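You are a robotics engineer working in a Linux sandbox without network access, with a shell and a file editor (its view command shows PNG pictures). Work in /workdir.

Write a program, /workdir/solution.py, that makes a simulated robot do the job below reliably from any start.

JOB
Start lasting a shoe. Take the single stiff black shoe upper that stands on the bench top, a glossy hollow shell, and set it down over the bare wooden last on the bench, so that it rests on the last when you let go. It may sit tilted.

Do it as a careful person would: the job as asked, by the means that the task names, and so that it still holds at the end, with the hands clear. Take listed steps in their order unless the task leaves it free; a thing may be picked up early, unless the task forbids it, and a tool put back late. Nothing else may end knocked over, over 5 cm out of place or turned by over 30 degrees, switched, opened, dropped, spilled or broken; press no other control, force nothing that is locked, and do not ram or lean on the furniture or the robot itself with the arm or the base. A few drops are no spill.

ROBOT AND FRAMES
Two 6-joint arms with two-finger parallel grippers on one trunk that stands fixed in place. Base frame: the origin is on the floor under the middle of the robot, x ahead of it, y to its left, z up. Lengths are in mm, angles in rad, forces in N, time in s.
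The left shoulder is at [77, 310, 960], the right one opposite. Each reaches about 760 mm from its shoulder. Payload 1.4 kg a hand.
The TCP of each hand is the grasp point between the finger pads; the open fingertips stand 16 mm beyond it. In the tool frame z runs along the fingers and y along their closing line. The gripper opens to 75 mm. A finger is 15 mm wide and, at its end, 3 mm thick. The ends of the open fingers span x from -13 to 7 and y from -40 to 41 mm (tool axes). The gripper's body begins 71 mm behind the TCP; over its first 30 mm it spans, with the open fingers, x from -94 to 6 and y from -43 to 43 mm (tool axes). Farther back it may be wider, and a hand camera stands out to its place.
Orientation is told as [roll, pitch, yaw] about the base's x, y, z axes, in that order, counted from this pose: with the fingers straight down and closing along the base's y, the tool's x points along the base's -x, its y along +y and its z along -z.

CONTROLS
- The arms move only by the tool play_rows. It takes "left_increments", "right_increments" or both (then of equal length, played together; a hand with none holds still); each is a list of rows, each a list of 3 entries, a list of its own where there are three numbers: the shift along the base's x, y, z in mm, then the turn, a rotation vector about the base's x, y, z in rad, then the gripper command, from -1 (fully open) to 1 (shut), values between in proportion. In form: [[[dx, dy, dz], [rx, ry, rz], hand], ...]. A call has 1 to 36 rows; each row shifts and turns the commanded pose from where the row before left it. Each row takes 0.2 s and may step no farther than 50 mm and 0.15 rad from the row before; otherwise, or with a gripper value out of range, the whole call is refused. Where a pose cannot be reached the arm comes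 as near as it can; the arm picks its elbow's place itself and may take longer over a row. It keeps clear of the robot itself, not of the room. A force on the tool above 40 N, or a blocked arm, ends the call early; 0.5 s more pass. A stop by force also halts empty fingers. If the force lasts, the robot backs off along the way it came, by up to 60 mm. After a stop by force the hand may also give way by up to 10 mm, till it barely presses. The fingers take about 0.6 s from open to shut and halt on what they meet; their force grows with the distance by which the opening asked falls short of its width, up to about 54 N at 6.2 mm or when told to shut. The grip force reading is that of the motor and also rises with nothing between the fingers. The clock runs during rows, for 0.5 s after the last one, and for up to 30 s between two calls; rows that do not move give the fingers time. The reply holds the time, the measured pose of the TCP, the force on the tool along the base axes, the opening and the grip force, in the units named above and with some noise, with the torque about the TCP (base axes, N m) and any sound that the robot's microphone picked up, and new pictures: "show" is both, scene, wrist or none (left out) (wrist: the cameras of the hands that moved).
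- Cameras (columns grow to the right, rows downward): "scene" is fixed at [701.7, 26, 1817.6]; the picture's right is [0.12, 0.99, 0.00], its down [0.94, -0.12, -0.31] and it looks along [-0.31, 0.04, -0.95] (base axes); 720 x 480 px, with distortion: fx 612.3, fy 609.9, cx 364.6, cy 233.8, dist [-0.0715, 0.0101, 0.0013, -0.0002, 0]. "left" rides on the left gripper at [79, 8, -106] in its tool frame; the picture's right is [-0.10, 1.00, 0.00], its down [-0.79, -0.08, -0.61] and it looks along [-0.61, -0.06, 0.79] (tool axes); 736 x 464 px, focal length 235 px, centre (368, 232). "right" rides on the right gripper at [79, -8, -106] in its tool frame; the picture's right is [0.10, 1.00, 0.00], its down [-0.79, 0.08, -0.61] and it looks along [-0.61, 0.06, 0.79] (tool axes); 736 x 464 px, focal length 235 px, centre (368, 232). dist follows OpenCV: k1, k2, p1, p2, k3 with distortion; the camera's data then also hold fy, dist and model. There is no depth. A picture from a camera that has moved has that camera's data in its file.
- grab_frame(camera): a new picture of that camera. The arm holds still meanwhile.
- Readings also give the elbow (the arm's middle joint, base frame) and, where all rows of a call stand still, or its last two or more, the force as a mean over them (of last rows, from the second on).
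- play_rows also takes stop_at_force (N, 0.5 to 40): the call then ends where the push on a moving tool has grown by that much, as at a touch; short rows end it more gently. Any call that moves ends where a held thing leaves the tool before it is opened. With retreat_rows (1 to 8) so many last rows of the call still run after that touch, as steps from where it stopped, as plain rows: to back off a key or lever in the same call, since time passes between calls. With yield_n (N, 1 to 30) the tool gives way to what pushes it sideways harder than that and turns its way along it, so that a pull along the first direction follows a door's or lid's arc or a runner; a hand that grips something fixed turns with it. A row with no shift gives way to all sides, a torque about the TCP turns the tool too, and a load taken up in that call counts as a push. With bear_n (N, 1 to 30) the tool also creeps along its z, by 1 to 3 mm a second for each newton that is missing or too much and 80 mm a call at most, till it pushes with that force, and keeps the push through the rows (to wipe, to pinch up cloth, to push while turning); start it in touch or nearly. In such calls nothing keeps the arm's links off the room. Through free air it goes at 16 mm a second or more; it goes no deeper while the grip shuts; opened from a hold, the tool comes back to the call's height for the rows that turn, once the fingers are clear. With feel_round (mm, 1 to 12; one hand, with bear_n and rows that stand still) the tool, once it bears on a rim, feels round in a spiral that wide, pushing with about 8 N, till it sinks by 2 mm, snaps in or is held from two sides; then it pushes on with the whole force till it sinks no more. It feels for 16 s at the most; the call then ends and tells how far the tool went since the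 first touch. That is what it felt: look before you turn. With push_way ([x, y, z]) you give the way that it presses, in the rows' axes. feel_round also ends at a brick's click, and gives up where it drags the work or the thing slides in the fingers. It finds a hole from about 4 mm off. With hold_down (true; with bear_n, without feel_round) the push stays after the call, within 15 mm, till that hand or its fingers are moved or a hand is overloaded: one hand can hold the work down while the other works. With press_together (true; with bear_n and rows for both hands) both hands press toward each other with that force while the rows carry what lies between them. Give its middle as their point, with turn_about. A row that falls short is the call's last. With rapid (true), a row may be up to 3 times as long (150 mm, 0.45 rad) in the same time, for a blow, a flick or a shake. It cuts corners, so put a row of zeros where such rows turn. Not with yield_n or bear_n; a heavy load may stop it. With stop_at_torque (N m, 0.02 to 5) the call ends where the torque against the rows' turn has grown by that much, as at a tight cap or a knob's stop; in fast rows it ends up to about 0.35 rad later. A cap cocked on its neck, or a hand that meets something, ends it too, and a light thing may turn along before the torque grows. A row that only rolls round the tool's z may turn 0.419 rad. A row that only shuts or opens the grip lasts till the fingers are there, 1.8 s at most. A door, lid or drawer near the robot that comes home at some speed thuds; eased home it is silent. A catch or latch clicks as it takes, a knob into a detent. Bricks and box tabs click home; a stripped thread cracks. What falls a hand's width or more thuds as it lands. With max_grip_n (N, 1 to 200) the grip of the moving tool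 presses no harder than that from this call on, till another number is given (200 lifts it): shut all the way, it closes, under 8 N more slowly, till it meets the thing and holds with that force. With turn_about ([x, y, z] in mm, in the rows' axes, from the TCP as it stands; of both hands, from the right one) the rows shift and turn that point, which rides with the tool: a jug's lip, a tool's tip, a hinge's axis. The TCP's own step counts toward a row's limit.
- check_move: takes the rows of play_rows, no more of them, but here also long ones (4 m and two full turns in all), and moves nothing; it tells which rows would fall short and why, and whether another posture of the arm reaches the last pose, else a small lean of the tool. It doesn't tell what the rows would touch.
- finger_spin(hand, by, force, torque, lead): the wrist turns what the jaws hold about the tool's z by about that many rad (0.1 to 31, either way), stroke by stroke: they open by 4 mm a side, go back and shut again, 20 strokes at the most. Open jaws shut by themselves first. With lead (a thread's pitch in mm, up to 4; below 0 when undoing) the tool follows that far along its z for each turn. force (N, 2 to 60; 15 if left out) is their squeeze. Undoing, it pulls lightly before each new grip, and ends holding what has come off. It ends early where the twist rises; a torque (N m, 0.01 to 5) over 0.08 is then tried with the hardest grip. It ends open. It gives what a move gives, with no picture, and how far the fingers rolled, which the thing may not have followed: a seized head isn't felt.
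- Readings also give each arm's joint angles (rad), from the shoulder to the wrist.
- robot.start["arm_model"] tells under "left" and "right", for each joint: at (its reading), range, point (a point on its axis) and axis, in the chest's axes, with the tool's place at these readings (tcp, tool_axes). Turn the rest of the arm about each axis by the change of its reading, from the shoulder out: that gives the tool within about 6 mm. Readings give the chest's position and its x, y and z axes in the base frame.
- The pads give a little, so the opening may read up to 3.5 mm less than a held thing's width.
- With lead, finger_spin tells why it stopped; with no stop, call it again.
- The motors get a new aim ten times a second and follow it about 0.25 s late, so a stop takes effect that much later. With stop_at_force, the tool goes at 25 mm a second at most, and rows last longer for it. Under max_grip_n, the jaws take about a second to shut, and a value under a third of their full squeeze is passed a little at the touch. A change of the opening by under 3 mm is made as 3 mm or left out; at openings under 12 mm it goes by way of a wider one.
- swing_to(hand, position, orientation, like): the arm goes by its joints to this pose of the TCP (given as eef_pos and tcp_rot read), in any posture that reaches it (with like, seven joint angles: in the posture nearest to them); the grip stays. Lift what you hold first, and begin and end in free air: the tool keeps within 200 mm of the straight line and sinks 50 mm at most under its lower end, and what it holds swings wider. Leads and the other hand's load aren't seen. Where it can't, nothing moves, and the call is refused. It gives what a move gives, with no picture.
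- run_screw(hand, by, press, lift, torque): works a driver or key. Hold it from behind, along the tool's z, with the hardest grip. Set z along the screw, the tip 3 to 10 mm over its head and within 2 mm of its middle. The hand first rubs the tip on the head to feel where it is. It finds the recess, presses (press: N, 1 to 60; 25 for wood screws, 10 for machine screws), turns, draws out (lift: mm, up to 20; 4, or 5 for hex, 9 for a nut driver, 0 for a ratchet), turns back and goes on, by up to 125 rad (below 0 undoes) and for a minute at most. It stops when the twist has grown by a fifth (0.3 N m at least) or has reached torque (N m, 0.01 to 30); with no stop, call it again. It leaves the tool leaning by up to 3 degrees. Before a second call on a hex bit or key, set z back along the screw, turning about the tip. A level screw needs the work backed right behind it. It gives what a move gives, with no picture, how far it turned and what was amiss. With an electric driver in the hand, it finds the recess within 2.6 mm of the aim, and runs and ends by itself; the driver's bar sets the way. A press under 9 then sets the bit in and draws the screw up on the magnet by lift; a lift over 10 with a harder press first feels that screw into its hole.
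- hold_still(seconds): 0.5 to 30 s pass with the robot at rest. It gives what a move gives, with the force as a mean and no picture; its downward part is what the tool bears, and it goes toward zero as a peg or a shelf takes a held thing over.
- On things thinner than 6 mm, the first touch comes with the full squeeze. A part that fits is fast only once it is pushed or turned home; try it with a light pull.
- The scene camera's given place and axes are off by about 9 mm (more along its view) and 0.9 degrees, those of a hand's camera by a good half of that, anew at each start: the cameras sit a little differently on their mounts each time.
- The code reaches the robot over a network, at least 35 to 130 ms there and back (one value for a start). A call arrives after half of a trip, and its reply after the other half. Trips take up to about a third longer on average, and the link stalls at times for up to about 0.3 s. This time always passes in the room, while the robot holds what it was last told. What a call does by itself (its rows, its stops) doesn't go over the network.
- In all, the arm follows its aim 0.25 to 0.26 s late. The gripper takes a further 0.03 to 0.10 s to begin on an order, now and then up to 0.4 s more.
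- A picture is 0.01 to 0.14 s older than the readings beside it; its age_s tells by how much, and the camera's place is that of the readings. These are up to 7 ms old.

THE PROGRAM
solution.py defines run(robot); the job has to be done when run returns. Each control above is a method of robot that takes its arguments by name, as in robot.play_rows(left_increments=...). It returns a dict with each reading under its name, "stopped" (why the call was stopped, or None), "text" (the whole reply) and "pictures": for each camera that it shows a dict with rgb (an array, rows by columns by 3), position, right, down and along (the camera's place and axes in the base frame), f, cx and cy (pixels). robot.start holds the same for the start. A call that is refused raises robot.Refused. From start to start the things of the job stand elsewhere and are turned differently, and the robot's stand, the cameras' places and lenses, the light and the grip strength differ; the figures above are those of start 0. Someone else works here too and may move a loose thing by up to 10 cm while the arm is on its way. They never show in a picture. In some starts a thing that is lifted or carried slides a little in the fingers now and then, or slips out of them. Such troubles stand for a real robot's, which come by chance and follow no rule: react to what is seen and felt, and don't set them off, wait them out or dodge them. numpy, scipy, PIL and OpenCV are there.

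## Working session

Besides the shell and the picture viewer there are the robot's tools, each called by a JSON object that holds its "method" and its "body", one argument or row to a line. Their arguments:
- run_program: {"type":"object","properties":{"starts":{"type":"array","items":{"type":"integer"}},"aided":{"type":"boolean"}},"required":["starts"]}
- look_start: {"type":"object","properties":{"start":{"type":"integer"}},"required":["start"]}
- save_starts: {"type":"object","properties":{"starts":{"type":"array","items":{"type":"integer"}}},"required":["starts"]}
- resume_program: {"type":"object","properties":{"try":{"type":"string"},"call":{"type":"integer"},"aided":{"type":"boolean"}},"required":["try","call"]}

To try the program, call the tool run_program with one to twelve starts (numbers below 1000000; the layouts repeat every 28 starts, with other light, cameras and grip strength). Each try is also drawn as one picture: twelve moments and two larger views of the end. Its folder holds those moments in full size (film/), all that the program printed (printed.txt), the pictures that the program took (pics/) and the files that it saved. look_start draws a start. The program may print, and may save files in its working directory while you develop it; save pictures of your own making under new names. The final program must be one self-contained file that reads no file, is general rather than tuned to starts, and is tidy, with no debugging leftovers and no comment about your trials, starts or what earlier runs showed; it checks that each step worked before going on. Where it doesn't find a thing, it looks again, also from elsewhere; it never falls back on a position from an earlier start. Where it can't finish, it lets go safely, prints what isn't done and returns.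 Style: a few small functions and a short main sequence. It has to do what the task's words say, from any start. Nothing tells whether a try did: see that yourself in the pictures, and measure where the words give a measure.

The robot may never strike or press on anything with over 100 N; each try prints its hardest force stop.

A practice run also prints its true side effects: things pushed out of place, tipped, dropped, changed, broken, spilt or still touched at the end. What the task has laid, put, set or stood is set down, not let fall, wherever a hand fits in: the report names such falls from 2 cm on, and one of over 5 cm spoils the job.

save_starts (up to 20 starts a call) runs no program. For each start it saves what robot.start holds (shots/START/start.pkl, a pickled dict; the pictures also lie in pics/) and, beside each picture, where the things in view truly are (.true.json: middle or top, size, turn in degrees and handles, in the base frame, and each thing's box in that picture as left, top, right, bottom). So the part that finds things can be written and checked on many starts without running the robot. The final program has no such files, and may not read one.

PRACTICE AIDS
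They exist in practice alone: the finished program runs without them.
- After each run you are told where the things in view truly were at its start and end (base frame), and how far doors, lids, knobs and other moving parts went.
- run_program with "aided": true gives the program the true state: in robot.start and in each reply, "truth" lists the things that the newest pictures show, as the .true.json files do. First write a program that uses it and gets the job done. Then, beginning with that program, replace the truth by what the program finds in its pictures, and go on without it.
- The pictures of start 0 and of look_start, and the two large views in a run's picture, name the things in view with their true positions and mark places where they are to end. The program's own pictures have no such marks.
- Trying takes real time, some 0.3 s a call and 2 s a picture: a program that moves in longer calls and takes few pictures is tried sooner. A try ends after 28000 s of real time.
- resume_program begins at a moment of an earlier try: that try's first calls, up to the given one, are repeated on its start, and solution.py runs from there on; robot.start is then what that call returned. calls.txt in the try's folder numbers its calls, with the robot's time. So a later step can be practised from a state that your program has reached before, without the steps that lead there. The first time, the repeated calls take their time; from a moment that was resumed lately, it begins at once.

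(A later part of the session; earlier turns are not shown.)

```bash
cd /workdir/dev && cat main.py
```

```text
"""Set the stiff black shoe upper down over the wooden last, toe over toe.

Both things are found by fitting their outlines to the pictures. One hand pinches the
upper's wall at the opening and carries it while the other hand's camera watches. Where
no single pinch reaches both places, the upper is set on the bench and taken anew.
Poses are 4 x 4 matrices in the base frame; a thing's own x runs from heel to toe.
"""
from contextlib import suppress
from copy import copy
from dataclasses import dataclass, replace
from itertools import combinations, product

import cv2
import numpy as np
from scipy.interpolate import CubicSpline
from scipy.linalg import block_diag
from scipy.ndimage import map_coordinates, zoom
from scipy.spatial import KDTree
from scipy.spatial.transform import Rotation

BENCH = 800.0            # height of the bench top
LOW = 30.0               # the upper travels this far over bare bench
BACK_ROW = 135.0         # height kept over the things at the back of the bench
JAWS_APART = 0.33        # gripper command for an opening of 25 mm
GRIP_FORCE = 15          # N
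ROUNDS = 14              # of looking and moving the upper, at the most
SIDE = {"left": 1, "right": -1}


class Setback(Exception):
    """A step did not work out."""


# ---------------------------------------------------------------- poses

def pose(position=(0, 0, 0), turn=(0, 0, 0)):
    """A pose from a position and a rotation vector or matrix."""
    T = np.eye(4)
    T[:3, :3] = (Rotation.from_matrix if np.ndim(turn) == 2 else Rotation.from_rotvec)(turn).as_matrix()
    T[:3, 3] = position
    return T


def level(x, y, yaw):
    """The pose of a thing standing on the bench; arrays give many poses."""
    T = np.tile(np.eye(4), np.broadcast(x, y, yaw).shape + (1, 1))
    T[..., 0, 0], T[..., 0, 1], T[..., 1, 0], T[..., 1, 1] = np.cos(yaw), -np.sin(yaw), np.sin(yaw), np.cos(yaw)
    T[..., 0, 3], T[..., 1, 3], T[..., 2, 3] = x, y, BENCH
    return T


def heading(T):
    return np.arctan2(T[1, 0], T[0, 0])


def height(T):
    return T[2, 3] - BENCH


def apply(T, points):
    """The points at pose T; many poses give many sets of points."""
    return points @ np.swapaxes(T[..., :3, :3], -1, -2) + (T[:3, 3] if T.ndim == 2 else T[..., None, :3, 3])


def nudge(T, step):
    """T shifted and turned about its own origin; step is a shift and a rotation vector."""
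    return pose(T[:3, 3] + step[:3], pose(turn=step[3:])[:3, :3] @ T[:3, :3])


def between(A, B):
    """The step that nudges A onto B."""
    return np.r_[B[:3, 3] - A[:3, 3], Rotation.from_matrix(B[:3, :3] @ A[:3, :3].T).as_rotvec()]


def raised(T, height):
    T = T.copy()
    T[..., 2, 3] += height
    return T


def size(step):
    """How far a step moves the ends of a shoe, in mm."""
    return np.linalg.norm(step[:3]) + 100 * np.linalg.norm(step[3:])


def unit(v):
    return v / np.linalg.norm(v)


# ---------------------------------------------------------------- shapes

# The upper's wall runs straight from its lower rim to its top rim: 16 stations from the toe round the left.
LOWER_RIM, TOP_RIM = (CubicSpline(range(17), rim + rim[:1], bc_type="periodic") for rim in (
    [(122, -4, 1), (108, 20, 2), (82, 41, 2), (46, 61, 2), (6, 76, 1), (-29, 81, 2), (-73, 68, 5),
     (-109, 39, 5), (-122, -3, 4), (-113, -46, 6), (-81, -75, 10), (-44, -81, 19), (-8, -73, 27),
     (41, -60, 20), (78, -47, 10), (109, -26, 3)],
    [(39, -3, 35), (34, 10, 38), (24, 20, 40), (7, 28, 43), (-13, 31, 48), (-35, 29, 52), (-61, 22, 53),
     (-85, 10, 56), (-95, -6, 58), (-86, -22, 56), (-64, -37, 52), (-35, -46, 51), (-8, -48, 46),
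     (15, -43, 42), (32, -31, 37), (39, -16, 35)]))

# Cross-sections of the last: x, its lean, middle y, half width, its taper, bottom z, top z.
LAST_SECTIONS = np.array([
    (-117, 7, 2, 0, 0, 4, 63), (-115, 10, 2, 15, 8, 3, 76), (-98, 3, 1, 31, 18, -2, 79),
    (-63, 0, 0, 34, 19, -4, 79), (-22, 4, -4, 34, 18, -3, 75), (10, 0, -3, 40, 17, -4, 58),
    (44, 0, 0, 44, 9, -6, 40), (81, 1, 2, 39, 8, -3, 31), (107, 1, 3, 30, 5, -2, 26),
    (116, 0, 3, 19, 7, 4, 20), (117, 0, 5, 1, 0, 11, 11)])

# The outline of a finger as its hand's camera sees it, from the pad's face round the tip to its back.
FINGER = np.array([(-39, 1.7, -24), (-23, 0.3, -7.5), (-5.3, 0.5, 16.8), (6.9, 0.3, 16.3), (7.8, 2.8, 14.7),
                   (8.5, 7, -12.5), (8, 16, -33)])

SEAT = pose((11, 6, 45), (0.06, 0.26, 0))  # the upper resting on the last, in the last's frame
SET_WITHIN = np.array([3, 1.5, 4, 0.03, 0.04, 0.04])  # how closely it is set there


def upper_mesh():
    s, t = np.arange(64) / 4, np.linspace(0, 1, 4)[:, None, None]
    return (1 - t) * LOWER_RIM(s) + t * TOP_RIM(s)


def last_mesh():
    sections = CubicSpline(range(11), LAST_SECTIONS, bc_type="natural")(np.linspace(0, 10, 31))
    x, lean, y, width, taper, bottom, top = sections.T[..., None]
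    around = np.arange(20) * np.pi / 10
    across, up = (np.sign(v) * np.abs(v) ** 0.7 for v in (np.cos(around), np.sin(around)))
    t = (1 + up) / 2
    return np.stack([x + lean * t, y + (width - taper * t) * across, np.maximum(bottom + (top - bottom) * t, 0)], -1)


def box(xs, ys, zs):
    return np.array(list(product(xs, ys, zs)), float)


def hand_parts(opening):
    """Convex pieces of a hand in its tool frame: fingers, body, wrist and camera."""
    neck = box((-22, 6), (0, 7), (-10,))
    finger = np.r_[neck, box((-7, 7), (0, 3), (16,))], np.r_[neck, box((-88, 0), (0, 26), (-57, -71))]
    return [(part + (0, opening / 2, 0)) * (1, side, 1) for part in finger for side in (1, -1)] + [
        box((-90, 4), (-44, 44), (-71, -101)), box((-85, -3), (-40, 40), (-101, -210)),
        box((-20, 40, 100), (-14, 14), (-100, -130))]


def pinch(station, lean, face):
    """The tool's pose on the upper with the wall between the pads, leaning along the wall."""
    down = LOWER_RIM(station) - TOP_RIM(station)
    normal = unit(np.cross(down, 0.7 * TOP_RIM(station, 1) + 0.3 * LOWER_RIM(station, 1)))
    down = unit(np.cross(TOP_RIM(station, 1), normal))
    y, z = face * normal, apply(pose(turn=normal * lean), down)
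    return pose(TOP_RIM(station) + down * (3 + 8 * np.cos(lean)) - 8 * z, np.c_[np.cross(y, z), y, z])


def clearance(thing, tools):
    """How near the open hand comes to the thing at each of these tool poses, up to 15 mm."""
    points = apply(np.linalg.inv(thing.pose) @ tools, HAND_SKIN)
    return np.minimum(SKIN[thing.name].query(points, distance_upper_bound=15)[0].min(-1), 15)


def room(thing, tools):
    """The least clearance on the way into each of these pinches."""
    return np.min([clearance(thing, tools @ pose((0, 0, -back))) for back in (0, 12, 24)], 0)


def open_pinches(stations):
    """The pinches that the open hand can slide into, with their room, and whether they flatten the upper."""
    choices = np.array(list(product(stations, np.radians(range(-50, 51, 10)), (1, -1))))
    pinches = np.array([pinch(*choice) for choice in choices])
    gaps = room(Thing("upper", np.eye(4)), pinches)
    return pinches[gaps > 7.5], gaps[gaps > 7.5], ~np.isin(choices[gaps > 7.5, 0], FIRM)


@dataclass(frozen=True)
class Thing:
    """The upper or the last. Pinched at grip, the upper flattens along the closing line by the share give."""

    name: str
    pose: np.ndarray
    grip: np.ndarray = None
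    give: float = 0.0

    def surface(self):
        points = apply(self.pose, MESH[self.name])
        return points + self.give * self.flattening(points)

    def flattening(self, points):
        if self.grip is None:
            return 0 * points
        _, across, _, origin = (self.pose @ self.grip)[:3].T
        return ((origin - points) @ across)[..., None] * across


MESH = {"upper": upper_mesh(), "last": last_mesh()}
SKIN = {name: KDTree(zoom(np.concatenate([mesh, mesh[:, :1]], 1), (60 / len(mesh), 3, 1), order=1).reshape(-1, 3))
        for name, mesh in MESH.items()}
RIM, HAND = LOWER_RIM(range(16)), np.concatenate(hand_parts(25))
HAND_SKIN = np.concatenate([np.linspace(a, b, int(np.linalg.norm(a - b) / 6) + 2)
                            for part in hand_parts(25)[:5] for a, b in combinations(part, 2)])

FIRM = (3.9, 5.4, 10.5)  # stations at which a pinch leaves the upper in shape
PINCHES, PINCH_ROOM, FLATTENS = open_pinches(FIRM + (3.5, 4.5, 5, 6, 6.5, 9, 9.7, 11, 11.5))
STAND_OFF = pose((0, 0, -42))    # from a pinch: the fingertips just clear of the rim
LOOK_OFF = pose((-20, 0, -95))   # from a pinch: the upper in full view of the hand's camera


# ---------------------------------------------------------------- arms

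class Arm:
    """One arm. Its methods take true poses; error is what the pictures add to its readings."""

    UPRIGHT = np.array([-0.14, -0.45, 1.71, 1.21, 0.96, -0.63])  # drawn back, the fingers before the wall
    REST = np.array([-0.14, -0.45, 1.71, 1.51, 0.96, -0.63])  # drawn back, the camera on the bench
    SLACK = np.array([25, 25, 25, 0.07, 0.07, 0.07])  # the most that the soft joints trail their command
    FRICTION = np.array([4, 12, 6, 5, 4, 4]) / 1000  # how far friction keeps each joint behind its command
    GAUGE = 264.0, 245.0, 60.0, 73.9  # upper arm, forearm, its offset, wrist

    def __init__(self, robot, name):
        self.robot, self.name, self.side = robot, name, SIDE[name]
        self.limits = np.delete(robot.start["arm_model"][name]["range"], 2, 0)
        self.shoulder = np.array([60.0, 300.0 * self.side, 960.0])
        self.reading, self.error, self.grip = robot.start, np.zeros(6), -1.0
        self.load = None  # from reaching for the upper till drawn back from it: the tool's pose on it
        self.command, self.lag = self.read(), np.zeros(6)

    def read(self):
        turn = Rotation.from_euler("xyz", self.reading[self.name + "_tcp_rot"]).as_matrix()
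        return pose(self.reading[self.name + "_eef_pos"], turn @ np.diag([-1, 1, -1]))

    def tool(self):
        return nudge(self.read(), self.error)

    def solve(self, T):
        """Joint angles for tool poses, and their least margin to a limit (negative: out of reach)."""
        upper, fore, offset, hand = self.GAUGE
        x, y, z = (T[..., :3, k] for k in range(3))
        wrist = T[..., :3, 3] - 44 * x - 166.3 * z - self.shoulder
        swing = np.arctan2(wrist[..., 1], wrist[..., 0])
        c, s = np.cos(swing), np.sin(swing)
        dip = np.arctan2(-z[..., 2], z[..., 0] * c + z[..., 1] * s)
        yaw = np.arcsin(np.clip(z[..., 1] * c - z[..., 0] * s, -1, 1))
        up = np.stack([c * np.sin(dip), s * np.sin(dip), np.cos(dip)], -1)
        roll = np.arctan2((y * up).sum(-1), -(x * up).sum(-1))
        out = np.hypot(wrist[..., 0], wrist[..., 1]) - 20 - hand * np.cos(dip)
        high = wrist[..., 2] + hand * np.sin(dip)
        span, lower = np.hypot(out, high), np.hypot(fore, offset)
        lift = np.arctan2(out, high) - np.arccos(np.clip((upper**2 + span**2 - lower**2) / (2 * upper * span), -1, 1))
        bend = np.arccos(np.clip((span**2 - upper**2 - lower**2) / (2 * upper * lower), -1, 1)) + np.arctan2(offset, fore)
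        q = np.stack([-self.side * swing, lift, bend, dip + np.pi / 2 - lift - bend,
                      np.pi / 2 + self.side * yaw, -self.side * roll], -1)
        margin = np.minimum(q - self.limits[:, 0], self.limits[:, 1] - q).min(-1)
        return q, np.minimum(margin, (upper + lower - span) / 150)

    def forward(self, q):
        upper, fore, offset, hand = self.GAUGE
        return (pose(self.shoulder, (0, 0, -self.side * q[0])) @ pose((20, 0, 0), (0, q[1], 0))
                @ pose((0, 0, upper), (0, q[2] - np.pi / 2, 0)) @ pose((fore, 0, offset), (0, q[3], 0))
                @ pose((hand, 0, 0), (0, 0, self.side * (q[4] - np.pi / 2)))
                @ pose(turn=(-self.side * q[5], 0, 0)) @ pose((166.3, 0, -44), (0, np.pi / 2, 0)))

    def play(self, commands, pace, **options):
        """Send the tool through commanded poses, pace mm a row at the most."""
        rows = []
        for T in commands:
            step = between(self.command, T)
            count = max(1, int(np.ceil(max(np.linalg.norm(step[:3]), 300 * np.linalg.norm(step[3:])) / pace)))
            rows += [[(step[:3] / count).tolist(), (step[3:] / count).tolist(), self.grip]] * count
            self.lag = np.clip(self.lag + self.solve(T)[0] - self.solve(self.command)[0], -self.FRICTION, self.FRICTION)
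            self.command = T
        for first in range(0, len(rows), 36):
            self.reading = self.robot.play_rows(**{self.name + "_increments": rows[first:first + 36]}, **options)
            if self.reading["stopped"]:
                self.command = self.read()
                raise Setback(f"the {self.name} arm was stopped: {self.reading['stopped']}")

    def move(self, poses, pace=25):
        """Move through true poses, as steps from where the tool is now; joints that turn back are led by their friction."""
        slack = np.clip(between(self.read(), self.command), -self.SLACK, self.SLACK)
        aims = np.array([nudge(T, slack - self.error) for T in (self.tool(), *poses)])
        q, lag, commands = self.solve(aims)[0], self.lag, []
        for k, turn in enumerate(np.diff(q, axis=0)):
            lag = np.clip(lag + 4 * turn, -self.FRICTION, self.FRICTION)
            lead = between(self.forward(q[k]), self.forward(q[k] + lag - self.lag))
            commands += [nudge(T, lead) for T in aims[k + (k > 0):k + 2]]
        self.play(commands, pace)

    def creep(self, T):
        """Move straight to a true pose, in short legs that each make good the one before."""
        start = self.tool()
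        step = between(start, T)
        for share in np.linspace(0, 1, int(size(step) / 14) + 2)[1:]:
            self.move([nudge(start, share * step)], 5)

    def swing(self, q):
        """Move by the joints, through free air."""
        start = self.solve(self.command)[0]
        q = np.clip(q, self.limits[:, 0] + 0.05, self.limits[:, 1] - 0.05)
        way = np.array([self.forward(v) for v in np.linspace(start, q, int(np.abs(q - start).max() / 0.07) + 2)])
        lowest = apply(way, HAND)[..., 2].min(-1)
        self.play(raised(way, np.maximum(lowest[[0, -1]].min() - lowest, 0))[1:], 42)

    def jaws(self, grip):
        self.grip = grip
        self.play([self.command] * 3, 1, max_grip_n=GRIP_FORCE)

    def opening(self):
        return self.reading[self.name + "_grip_width"]

    def holds(self):
        return self.grip == 1 and self.opening() > 0.6

    def parts(self):
        """Convex pieces of the hand and the forearm, in the base frame."""
        parts = [apply(self.tool(), part) for part in hand_parts(self.opening())]
        link = box((-45, 45), (-45, 45), (-45, 60))
        return parts + [np.r_[link + self.reading[self.name + "_elbow"], link + apply(self.tool(), np.array([-44, 0, -200]))]]


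# ---------------------------------------------------------------- pictures

def camera_pose(picture):
    return pose(picture["position"], np.c_[picture["right"], picture["down"], picture["along"]])
< truncated lines 321-567 >
...name, arm in self.arms.items()}
        self.wood = {}  # the bench's colour in each camera, as seen at the latest survey
        self.upper = self.last = None
        self.pivots = self.doubt = None  # at the latest fit: the cameras' pivots, the covariance of the last and the errors
        self.misses = 0  # surveys that have failed in a row
        self.tried = np.zeros(2 * len(PINCHES))  # by arm and pinch: grows with use, so that a second try goes another way

    def view(self, name):
        picture = self.robot.grab_frame(camera=name)["pictures"][name]
        pivot = camera_pose(picture) @ np.linalg.inv(self.told[name])
        view = View(name, picture, pivot, self.mounts[name], self.errors[name].copy(), self.arms.values(), self.wood.get(name))
        self.wood[name] = view.wood
        return view

    def views(self):
        return [self.view(name) for name in self.errors]

    def calibrate(self):
        for name, arm in self.arms.items():
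            arm.swing(arm.UPRIGHT)
            self.mounts[name] = true_mount(self.view(name), arm.opening())

    def follow(self, views, guesses):
        """Fit the upper from the first guess that matches well, and the last, which is sought anew if it has been moved."""
        drift = [view.spread * min(0.02 + size(between(pivot, view.pivot)) / 300, 0.6) for view, pivot in zip(views, self.pivots)]
        doubt, best = self.doubt + variance(0.03 * STANDING, *drift), None

        def fitted(upper, last=None):
            spread = variance(STANDING if upper.grip is None and height(upper.pose) < 3 else LOOSE)
            rest = block_diag(variance(STANDING), doubt[7:, 7:]) if last else doubt
            return fit(views, [upper, last or self.last], block_diag(spread, rest))

        for upper in guesses:
            best = best.or_better(fitted(upper), 0) if best else fitted(upper)
            if best.share(0) > 0.8:
                break
        if best and best.share(1) < 0.8:
            best = best.or_better(fitted(best.things[0], self.last), 1)
        if best and best.share(1) < 0.55:
            best = best.or_better(fitted(best.things[0], search(views, "last") or self.last), 1)
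        if not best or best.share(0) < 0.6 or best.matched[0].sum() < 300:
            raise Setback("the upper was not found")
        if best.share(1) < 0.4:
            raise Setback("the last was not found")
        (self.upper, self.last), self.doubt, self.pivots = best.things, best.doubt[7:, 7:], [view.pivot for view in views]
        for name, error in zip(self.errors, best.errors):
            self.errors[name][:] = error

    def whereabouts(self, views):
        """Guesses at the loose upper: where it was just seen, then wherever it shows, then on the last."""
        if self.upper:
            yield at_rest(self.upper.pose)
        found = search(views, "upper")
        if found:
            yield found
            yield from leanings(found.pose)
        yield from leanings(self.last.pose)

    def survey(self):
        """Find both things and the free strip of the bench, with the arms out of the way; after a miss, from elsewhere."""
        afresh, aside = self.misses or not self.last, (0, 0.25, -0.25)[self.misses % 3]
        self.misses += 1
        for arm in self.arms.values():
            arm.swing(arm.REST + (aside, 0, 0, 0, 0, 0))
        for error in self.errors.values() if afresh else ():
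            error[:] = 0
        self.wood.clear()
        views = self.views()
        if afresh:
            self.pivots, self.doubt = [view.pivot for view in views], variance(STANDING, *(view.spread for view in views))
            self.last = search(views, "last") or self.last
        if not self.last:
            raise Setback("the last was not found")
        self.follow(views, self.whereabouts(views))
        self.map_bench(views[0].corrected(self.errors["scene"]))
        self.misses = 0

    def map_bench(self, view):
        """Mark where the bench is free, and the near and far edge of the free strip."""
        covered = np.isfinite(view.draw(self.upper)) | np.isfinite(view.draw(self.last))
        self.overview, self.free = view, view.bare | cv2.dilate(covered.astype(np.uint8), np.ones((21, 21)))
        xs = np.arange(250, 900, 5)
        pixels = view.project(box(xs, range(-330, 331, 5), (BENCH,)).reshape(len(xs), -1, 3))[0]
        seen = view.sees(pixels)
        taken = xs[(sample(self.free, pixels) & seen).sum(1) <= 0.85 * seen.sum(1)]
        middle = (self.upper.pose[0, 3] + self.last.pose[0, 3]) / 2
        self.near, self.far = taken[taken < middle].max(initial=xs[0]), taken[taken > middle].min(initial=xs[-1])

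    def headroom(self, points, over_last=True):
        """How far each set of points is above the height that is safe over the last and the back row."""
        safe = BACK_ROW - 4 * np.maximum(self.far - 10 - points[..., 0], 0)
        if over_last:
            x, y, _ = np.moveaxis(apply(np.linalg.inv(self.last.pose), points), -1, 0)
            gap = np.hypot(np.maximum(np.abs(x) - 80, 0), y) - 45
            safe = np.maximum(safe, 98 - 3 * np.maximum(gap - 35, 0))
        return (points[..., 2] - BENCH - np.maximum(safe, 0)).min(-1)


# ---------------------------------------------------------------- planning

def ease(cell, T):
    """For one or many poses of the upper, by arm and pinch: the least margin, of joints or room, in taking it there."""
    tools, single = T[..., None, :, :] @ PINCHES, T.ndim == 2
    hands = apply(tools, HAND)
    free = (cell.headroom(hands, not single) > -15) & (hands[..., 2].min(-1) > BENCH + 8) & (np.abs(hands[..., 1]).max(-1) < 620)
    gap = np.where(free, np.minimum(PINCH_ROOM, room(cell.last, tools) if single else 15), 0)
    steps = (tools, 0), (tools @ STAND_OFF, 0), (raised(tools, 75), 0), (tools @ LOOK_OFF, 0.1)
    return np.concatenate([np.min([(gap - 4) / 25] + [arm.solve(step)[1] + spare for step, spare in steps], 0)
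                           for arm in cell.arms.values()], -1)


def free_spots(cell):
    """Poses at which the upper may stand on the bench."""
    x, y, yaw = np.meshgrid(cell.near + np.array([100, 130, 160]), range(-400, 401, 40), np.arange(24) * np.pi / 12)
    spots = level(x.ravel(), y.ravel(), yaw.ravel())
    pixels = cell.overview.project(apply(spots, np.r_[RIM * (1, 1.1, 0), RIM * (0.6, 0.6, 0)]))[0]
    free = (sample(cell.free, pixels) & cell.overview.sees(pixels)).all(-1)
    return spots[free & (cell.headroom(apply(spots, np.r_[RIM, 0.6 * RIM])) > -30)]


def route(cell, arm, load, start, goal):
    """The upper's way from over start to over goal, level and as low as is safe, and its least joint margin."""
    t = np.linspace(0, 1, 25)
    short = (heading(goal) - heading(start) + np.pi) % (2 * np.pi) - np.pi
    turn, bow, timing = box((short, short - np.copysign(2 * np.pi, short)), (0, -35, 35), (1, 0.45, 2.2)).T[..., None]
    x, y = start[:2, 3, None] + t * (goal - start)[:2, 3, None]
    x = x + bow * np.sin(np.pi * t)
    ways = level(x, y, heading(start) + turn * t**timing)
    lift = np.maximum(-cell.headroom(apply(ways, np.r_[RIM, 0.6 * RIM, apply(load, HAND)])), LOW)
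    ways = raised(ways, (lift[:, None] - 14 * np.abs(t[:, None] - t) / t[1]).max(-1))
    margins = arm.solve(ways @ load)[1].min(-1)
    best = np.argmax(np.minimum(margins, 0.2) - 0.01 * np.abs(turn[:, 0]) - 0.001 * (ways[..., 2, 3] - BENCH).mean(-1)
                     - 0.005 * np.maximum(cell.near + 80 - x, 0).max(-1))
    return ways[best], margins[best]


def plan(cell):
    """The next move, if any is within reach: the arm, its pinch, and the spot on the bench, or None for the last."""
    upper, seat, spots = cell.upper.pose, cell.last.pose @ SEAT, free_spots(cell)
    here, there, elsewhere = ease(cell, upper), ease(cell, seat) - 0.22 * np.tile(FLATTENS, 2), ease(cell, spots)
    options = [(margin, cell.tried[k], k, None) for k, margin in enumerate(np.minimum(here, there)) if margin > 0.04]
    for moves in (1, 2, 3):
        onward = np.minimum(elsewhere, np.minimum(elsewhere, there).max(1, initial=-1)[:, None])
        there, margins = onward.max(0, initial=-1), np.minimum(here, onward)
        options += [(margins[n, k], cell.tried[k] + 0.11 * moves, k, spots[n]) for n, k in np.argwhere(margins > 0.04)]

    def worth(margin, cost, *_):
        return min(margin, 0.28) + 0.02 * margin - cost

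    best, move = -np.inf, None
    for margin, cost, k, spot in sorted(options, key=lambda option: -worth(*option))[:300]:
        if worth(margin, cost) <= best:
            break
        arm, load = list(cell.arms.values())[k // len(PINCHES)], PINCHES[k % len(PINCHES)]
        on_the_way = route(cell, arm, load, upper, seat if spot is None else spot)[1]
        if on_the_way > 0.02 and worth(min(margin, on_the_way + 0.05), cost) > best:
            best, move = worth(min(margin, on_the_way + 0.05), cost), (arm, load, spot)
    if move:
        cell.tried += [0.05 * (arm is move[0] and size(between(load, move[1])) < 30) for arm in cell.arms.values() for load in PINCHES]
    return move


# ---------------------------------------------------------------- handling

def goal_of(cell, spot):
    return cell.last.pose @ SEAT if spot is None else spot


def look_at_load(cell, arm):
    """Find the held upper, which may have slid round in the fingers, and the last anew."""
    if not arm.holds():
        raise Setback("the upper is not between the fingers")
    grip = pose(cell.upper.grip[:3, 3], arm.load[:3, :3])
    cell.follow(cell.views(), [Thing("upper", arm.tool() @ pose(turn=(0, turn, 0)) @ np.linalg.inv(arm.load), grip, give)
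                               for turn in (0, 0.3, -0.3) for give in (cell.upper.give, 0.3)])
    arm.load = np.linalg.inv(cell.upper.pose) @ arm.tool()


def pick(cell, arm, load):
    """Come up to the upper, looking on the way, pinch its wall and lift it."""
    arm.jaws(JAWS_APART)
    arm.swing(arm.solve(raised(cell.upper.pose @ load @ LOOK_OFF, 50))[0])
    arm.load = load
    for back in (LOOK_OFF, STAND_OFF):
        arm.move([cell.upper.pose @ load @ back])
        cell.follow(cell.views(), [at_rest(cell.upper.pose)])
    arm.creep(cell.upper.pose @ load @ STAND_OFF)
    arm.creep(cell.upper.pose @ load)
    arm.jaws(1)
    cell.upper = replace(cell.upper, grip=load, give=0.05)
    arm.move([raised(arm.tool(), LOW)], 8)
    look_at_load(cell, arm)


def carry(cell, arm, spot):
    """Take the upper over its goal, leg by leg; a new way is chosen if the last or the upper has shifted."""
    for _ in range(4):
        last, load = cell.last.pose, arm.load
        way, margin = route(cell, arm, load, cell.upper.pose, goal_of(cell, spot))
        if margin < -0.07:
            break
        for leg in np.array_split(way, 1 + size(between(way[0], way[-1])) // 200):
            arm.move(leg @ load, 18)
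            look_at_load(cell, arm)
            if max(size(between(last, cell.last.pose)), size(between(load, arm.load))) > 20:
                break
        else:
            return
    raise Setback("the goal is out of reach with this pinch")


def set_down(cell, arm, spot):
    """Lower the upper until it sits at its goal; if it comes down askew, lift it a little and lower it again."""
    if spot is not None and cell.headroom(apply(spot, RIM)) < -45:
        raise Setback("the last is in the way")
    for above in (35, 10)[spot is not None:]:
        arm.creep(raised(goal_of(cell, spot), above) @ arm.load)
        look_at_load(cell, arm)
    for _ in range(4):
        for above in (10, 8, 3, 0):
            arm.move([raised(goal_of(cell, spot), above) @ arm.load], 4)
        look_at_load(cell, arm)
        miss = between(np.eye(4), np.linalg.inv(goal_of(cell, spot)) @ cell.upper.pose)
        if (np.abs(miss) < SET_WITHIN).all():
            return
    if size(miss) > 25:
        raise Setback("the upper does not come down where it should")


def let_go(cell, arm):
    """Open the fingers, see how the upper has settled, and draw the hand out by the clearest way."""
    arm.jaws(JAWS_APART)
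    with suppress(Setback):
        cell.follow(cell.views(), [at_rest(cell.upper.pose), *leanings(cell.last.pose)])
    tool = arm.tool()
    ways = [unit(up * np.array([0, 0, 1]) + tool[:3, :3] @ (along, 0, -back))
            for up, back in ((0, 1), (0.5, 1), (1, 1), (1, 0.4), (1, 0)) for along in (0, -0.5, 0.5)]
    paths = np.array([[pose(way * step) @ tool for step in range(5, 61, 5)] for way in ways])
    gaps = np.minimum(clearance(cell.upper, paths), clearance(cell.last, paths))
    arm.creep(paths[np.argmax(np.minimum(gaps, 8).sum(1) + 100 * np.minimum(arm.solve(paths)[1].min(1), 0))][-1])
    arm.move([raised(arm.tool(), 60)])
    arm.load = None


def put_back(cell, arm):
    """Stand the held upper on the nearest free spot that the arm reaches, or else right below."""
    here = arm.tool() @ np.linalg.inv(arm.load)
    spots = [spot for spot in free_spots(cell) if arm.solve(spot @ arm.load)[1] > 0.02]
    for spot in sorted(spots, key=lambda spot: size(between(here, spot)))[:40]:
        way, margin = route(cell, arm, arm.load, here, spot)
        if margin > -0.02:
            arm.move(way @ arm.load, 18)
            break
    else:
        spot = raised(level(*here[:2, 3], heading(here)), 40 * (cell.headroom(apply(raised(here, -height(here)), RIM / 2)) < -90))
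    cell.upper = at_rest(spot)
    arm.creep(spot @ arm.load)


def clear_hands(cell):
    """After a setback: put down what is held and take the hand away."""
    for arm in cell.arms.values():
        if arm.load is not None:
            with suppress(Setback):
                if arm.holds():
                    put_back(cell, arm)
            let_go(cell, arm)


def seating(cell):
    """Whether the upper rests over the last, and whether it does so squarely and clear of the bench."""
    T = np.linalg.inv(cell.last.pose) @ cell.upper.pose
    x, y, z = apply(T, np.array([0, 0, 29]))
    over = np.hypot(x, y) < 50 and z > 35 and abs(heading(T)) < 0.6
    return over, over and abs(x) < 32 and abs(y) < 16 and z > 58 and apply(T, RIM)[:, 2].min() > 4


def move_upper(cell, arm, load, spot):
    pick(cell, arm, load)
    carry(cell, arm, spot)
    set_down(cell, arm, spot)
    let_go(cell, arm)


def run(robot):
    cell = Cell(robot)
    cell.calibrate()
    for rounds_left in reversed(range(ROUNDS)):
        try:
            clear_hands(cell)
            cell.survey()
            over, square = seating(cell)
            move = None if square or rounds_left <= 3 * over else plan(cell)
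            if not move:
                print("The upper rests on the last." if over else "Not done: the upper could not be set on the last.")
                return
            move_upper(cell, *move)
        except (Setback, robot.Refused) as setback:
            print("Setback:", setback)
    print("Not done: the upper was not seen resting on the last.")
```

```bash
cd /workdir/dev && cat tail.py exp.py plans.py rows.py brief.py; ls ../runs
```

```text
# ======== practice logging
import sys, pickle, traceback, time, os
_N=[0]; _TRUTH={}; _LOG=[]; _CELL=[]; _FITS=[]; _KEEP=[True]
def _fmt(T):
    e=np.degrees(Rotation.from_matrix(T[:3,:3]).as_euler('xyz'))
    return '(%.0f %.0f %.0f|%.0f %.0f %.0f)'%(*T[:3,3],*e)
def _overlay(view,things):
    im=(255*(view.rgb/255.)**0.7).astype(np.uint8)
    depths={t.name:view.draw(t) for t in things}
    for t in things:
        for p in view.outline(t,depths)[1]: cv2.circle(im,tuple(int(v) for v in np.round(p)),1,(255,0,0) if t.name=='upper' else (0,255,0),-1)
    c,_=cv2.findContours(view.blind,cv2.RETR_LIST,cv2.CHAIN_APPROX_NONE); cv2.drawContours(im,c,-1,(0,128,255),1)
    out=np.zeros((480,736,3),np.uint8); h,w=min(480,im.shape[0]),min(736,im.shape[1]); out[:h,:w]=im[:h,:w]
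    return out
_fit=fit
def fit(views,things,*a):
    r=_fit(views,things,*a)
    if len(things)==2: _FITS.append((things,r))
    return r
def _true():
    if len(_TRUTH)<2: return None
    T=level(*_TRUTH['L']['centre'][:2],np.radians(_TRUTH['L']['yaw'])); c=apply(np.linalg.inv(T),np.array(_TRUTH['U']['centre'],float))
    return np.round(c).astype(int).tolist(),round((_TRUTH['U']['yaw']-_TRUTH['L']['yaw']+180)%360-180),_TRUTH['U']['tilt']
_follow=Cell.follow
def _logged(self,views,guesses):
    _FITS.clear(); t=time.process_time(); why=None
    try: _follow(self,views,guesses)
    except Setback as e: why=e
    _N[0]+=1; who='<'.join([sys._getframe(1).f_code.co_name,sys._getframe(2).f_code.co_name]); who=who.replace('_logged<','')
    if _FITS:
        things,r=max(_FITS,key=lambda f:1e6*(f[1].things[0] is self.upper)+f[1].matched[0].sum()); U,L=r.things
        rel=np.linalg.inv(L.pose)@U.pose; c=apply(np.linalg.inv(L.pose),(lambda p:p+U.give*U.flattening(p))(apply(U.pose,np.array([0,0,29.]))))
        s='#%d/%d %s n%d %.0fs U%s g%.2f rel%s c%s d%.0f/%.0f '%(_N[0],_CALLS[0],who,len(_FITS),time.process_time()-t,_fmt(U.pose),U.give,_fmt(rel),np.round(c).astype(int).tolist(),*(size(between(a.pose,b.pose)) for a,b in zip(_FITS[0][0],r.things)))
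        s+=' | '.join('%.2f '%r.share(n)+' '.join('%s%d/%d'%(v.name[0],a,b) for v,a,b in zip(views,r.matched[n],r.in_sight[n])) for n in (0,1))
        for v,e in zip(views,r.errors):
            arm=self.arms.get(v.name)
            if arm and U.grip is not None and arm.grip==1 and _CELL: s+=' hold'+_fmt(np.linalg.inv(_CELL[1])@np.linalg.inv(U.pose)@nudge(v.pivot,e))
        if _true(): s+='\n      TRUE c%s dyaw %.0f tilt %s'%_true()+' last %s %s'%(_TRUTH['L']['centre'],_TRUTH['L']['yaw'])
        print(s+(' ! %s'%why if why else ''),file=_F,flush=True)
        cv2.imwrite('o%02d.jpg'%_N[0],np.hstack([_overlay(v.corrected(e),r.things) for v,e in zip(views,r.errors)])[...,::-1])
        _LOG.append(dict(n=_N[0],who=who,before=[vars(t) for t in things],after=[vars(t) for t in r.things],errs=r.errors,truth=dict(_TRUTH),matched=r.matched,in_sight=r.in_sight,ok=not why,tries=len(_FITS),
            views=[dict(name=v.name,png=cv2.imencode('.jpg',v.rgb,[1,96])[1],focal=v.focal,centre=v.centre,pivot=v.pivot,mount=v.mount,blind=np.packbits(v.blind),shape=v.blind.shape,error=v.error,wood=v.wood) for v in views] if _KEEP[0] or why or len(_FITS)>2 else None))
    if why: raise why
Cell.follow=_logged
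_plan=plan
def plan(cell):
    _save(cell); m=_plan(cell)
    if m: _CELL[:]=cell,m[1]
    print('PLAN',m and '%s %s %s near/far %s %s'%(m[0].name,np.argmin(np.abs(PINCHES-m[1]).sum((1,2))),None if m[2] is None else _fmt(m[2]),cell.near,cell.far),file=_F,flush=True)
    return m
_CALLS=[0]; _MOVES=[]
def _save(cell):
    d=dict(cell={k:v for k,v in vars(cell).items() if k not in('robot','arms','upper','last','overview')},upper=vars(cell.upper),last=vars(cell.last),overview=vars(cell.overview) if hasattr(cell,'overview') else None,
      arms={n:{k:({a:b for a,b in v.items() if a!='pictures'} if k=='reading' else v) for k,v in vars(a).items() if k!='robot'} for n,a in cell.arms.items()},load=_CELL[1] if _CELL else None)
    if d['overview']: d['overview']={k:v for k,v in d['overview'].items() if k not in('cue','rgb')}
    if _KEEP[0]: pickle.dump(d,open('state%d.pkl'%_CALLS[0],'wb'))
def _restore(robot,path):
    d=pickle.load(open(path,'rb')); cell=Cell.__new__(Cell); vars(cell).update(d['cell'],robot=robot,upper=Thing(**d['upper']),last=Thing(**d['last']),arms={})
    cell.overview=View.__new__(View); vars(cell.overview).update(d['overview'] or {})
    for n,v in d['arms'].items():
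        a=cell.arms[n]=Arm.__new__(Arm); vars(a).update(v,robot=robot); cell.errors[n]=a.error
    _CELL[:]=cell,d['load']
    return cell
_look=look_at_load
def look_at_load(cell,*a,**k):
    r=_look(cell,*a,**k); _save(cell); return r
_print=print
def print(*a,**k):
    _print(*a,**k)
    if 'file' not in k: _print('>>',*a,file=_F,flush=True)
class _Spy:
    def __init__(s,r): s.r=r; s.start=r.start; s.Refused=r.Refused
    def __getattr__(s,n):
        def f(**k):
            out=getattr(s.r,n)(**k); _CALLS[0]+=1
            t=out.get('truth'); t=t.get('things',[]) if isinstance(t,dict) else t
            for x in t or []:
                if 'stiffened' in x['name']: _TRUTH['U']=x
                if 'flat last' in x['name']: _TRUTH['L']=x
            if n=='play_rows':
                _MOVES.append((k,{a:b for a,b in out.items() if a not in('pictures','truth')}))
                h='left' if 'left_increments' in k else 'right'
                who=[fr.name for fr in traceback.extract_stack()[-5:-2]]
                print('   .',_CALLS[0],out['time_s'],'<'.join(who[::-1]),h[0],len(k[h+'_increments']),out[h+'_eef_pos'],'F',out[h+'_force'],'w',out[h+'_grip_width'],out[h+'_grasp_force'],out['stopped'] or '',*[l for l in out['text'].split('\n') if 'ound' in l or 'short' in l or 'reach' in l],file=_F)
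            return out
        return f
_run=run
def run(robot):
    global _F
    _F=open('log.txt','w')
    try: _run(_Spy(robot))
    except Exception: _print(traceback.format_exc().strip().split('\n')[-1]); traceback.print_exc(file=_F)
    pickle.dump(_LOG,open('fits.pkl','wb')); pickle.dump(({a:b for a,b in robot.start.items() if a not in('pictures','truth')},_MOVES),open('moves.pkl','wb')); _F.close()
def _run(robot):
    _KEEP[0]=False
    rng=np.random.default_rng(int(os.getcwd().split('start')[-1])); cell=Cell(robot); cell.calibrate(); cell.survey(); rows=[]; cur=None
    for name,arm in cell.arms.items():
      for face in (1,-1):
       for st in np.r_[np.arange(3.25,7.1,.25),np.arange(9,11.6,.25)]:
        ch=np.arange(-50,51,10); P=np.array([pinch(st,np.radians(b),face) for b in ch]); tools=cell.upper.pose@P
        m=np.min([arm.solve(tools)[1],arm.solve(tools@STAND_OFF)[1],(room(Thing('upper',np.eye(4)),P)-6)/25,(room(cell.last,tools)-10)/25,(cell.headroom(apply(tools,HAND),False)+5)/100],0)
        if m.max()<0.06 or len(rows)>=26: continue
        k=rng.choice(np.where(m>=0.06)[0]); load=P[k]; _CELL[:]=cell,load
        try:
            if cur is None or cur[0] is not arm or size(between(cur[1],load))>70:
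                if cur: cur[0].move([raised(cur[0].tool(),80)]); cur[0].swing(arm.REST) if cur[0] is not arm else None
                arm.jaws(JAWS_APART); arm.swing(arm.solve(raised(cell.upper.pose@load@LOOK_OFF,50))[0])
            cur=arm,load
            arm.move([cell.upper.pose@load@STAND_OFF]); cell.follow(cell.views(),[at_rest(cell.upper.pose)])
            arm.move([cell.upper.pose@load@STAND_OFF]); arm.creep(cell.upper.pose@load); arm.jaws(1); arm.load=load
            cell.upper=replace(cell.upper,grip=load,give=0.05); look_at_load(cell,arm)
            rows.append((st,ch[k],face,name,cell.upper.give,arm.load,arm.opening(),arm.reading[name+'_grasp_force'])); pickle.dump(rows,open('gives.pkl','wb'))
        except Setback as e: print('Setback',e,file=_F)
        arm.jaws(JAWS_APART); cell.upper=at_rest(raised(cell.upper.pose,-height(cell.upper.pose))); arm.creep(arm.tool()@STAND_OFF); arm.load=None
import time,sys
from off import *
print(len(PINCHES),(~FLATTENS).sum())
for n in range(20):
    t=time.time(); cell=layout(n); out=[]
    for k in range(5):
        m=plan(cell)
        if not m: out.append('NONE'); break
        arm,load,spot=m; i=int(np.argmin(np.abs(PINCHES-load).sum((1,2)))); g=goal_of(cell,spot); a=list(cell.arms).index(arm.name)*len(PINCHES)+i
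        out.append('%s%d%s m%.2f/%.2f/%.2f %s'%(arm.name[0],i,'*'*int(FLATTENS[i]),ease(cell,cell.upper.pose)[a],route(cell,arm,load,cell.upper.pose,g)[1],ease(cell,g)[a],'LAST' if spot is None else '(%.0f %.0f %.0f)'%(*spot[:2,3],np.degrees(heading(spot)))))
        if spot is None: break
        cell.upper=Thing('upper',spot)
    re=''
    for C in (pose((14,-8,38),Rotation.from_euler('xyz',(35,14,3),degrees=True).as_matrix()),pose((8,16,41),Rotation.from_euler('xyz',(-24,14,3),degrees=True).as_matrix())):
        cell.upper=Thing('upper',cell.last.pose@C); m=plan(cell); re+='-' if not m else 'D' if m[2] is None else 's'
    print(n,re,' > '.join(out),flush=True)
import pickle,glob,sys,numpy as np
f=lambda v:'(%3.0f %4.1f %3.0f|%3.0f %3.0f %3.0f) lo%3.0f'%tuple(v)
for p in sorted(sum((glob.glob('/workdir/runs/%s*/rows.pkl'%a) for a in sys.argv[1:]),[])):
    print(p.split('/')[-2])
    for k,g,r,t,r2,t2,s in pickle.load(open(p,'rb')): print(' p%2d g%.2f'%(k,g),f(r),t[0],'->',f(r2),*t2,'A' if s[1] else 'over' if s[0] else 'OFF')
import sys,re,glob
d=glob.glob('/workdir/runs/*'+sys.argv[1])[-1]; L=open(d+'/log.txt').read().split('\n'); a,b=map(int,sys.argv[2:4]); n=0; moves=len(sys.argv)>4
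for i,l in enumerate(L):
    if l.startswith('#'): n=int(l[1:].split('/')[0])
    if not a<=n<=b: continue
    if l.startswith('#'):
        m=re.search(r'(#\S+) (\S+) (n\d+) .*(g\S+ rel.*\)) c.* d\S+ (\S+) .*\| (\S+)',l); h=re.search(r'hold.*',l); t=re.search(r'TRUE (.*) last',L[i+1])
        print(m[1],m[2].replace('look_at_load<look_at_load','look').split('<')[0],m[3],m[4],m[5],m[6],'| T',t[1].replace('dyaw ','y').replace('tilt ','t') if t else '',h[0] if h else '')
    elif l.startswith('   .'):
        if moves or 'jaws' in l: print('    ',re.sub(r'<move_upper|<_run|<run','',l[5:150]))
    elif not l.startswith('      TRUE'): print(l[:150])
002_start0
003_start11
003_start15
003_start3
003_start9
004_start13
005_start15
006_start0
007_start0
008_start17
009_start17
010_start17
011_start17
012_start17
013_start17
014_start17
015_start0
015_start17
015_start28
015_start3
015_start31
015_start45
016_start17
016_start28
016_start3
016_start31
016_start33
016_start45
016_start5
016_start56
017_start28
017_start3
017_start33
018_start28
019_start28
020_start17
021_start3
021_start4
021_start45
022_start3
022_start45
023_start17
023_start3
023_start7
023_start8
```

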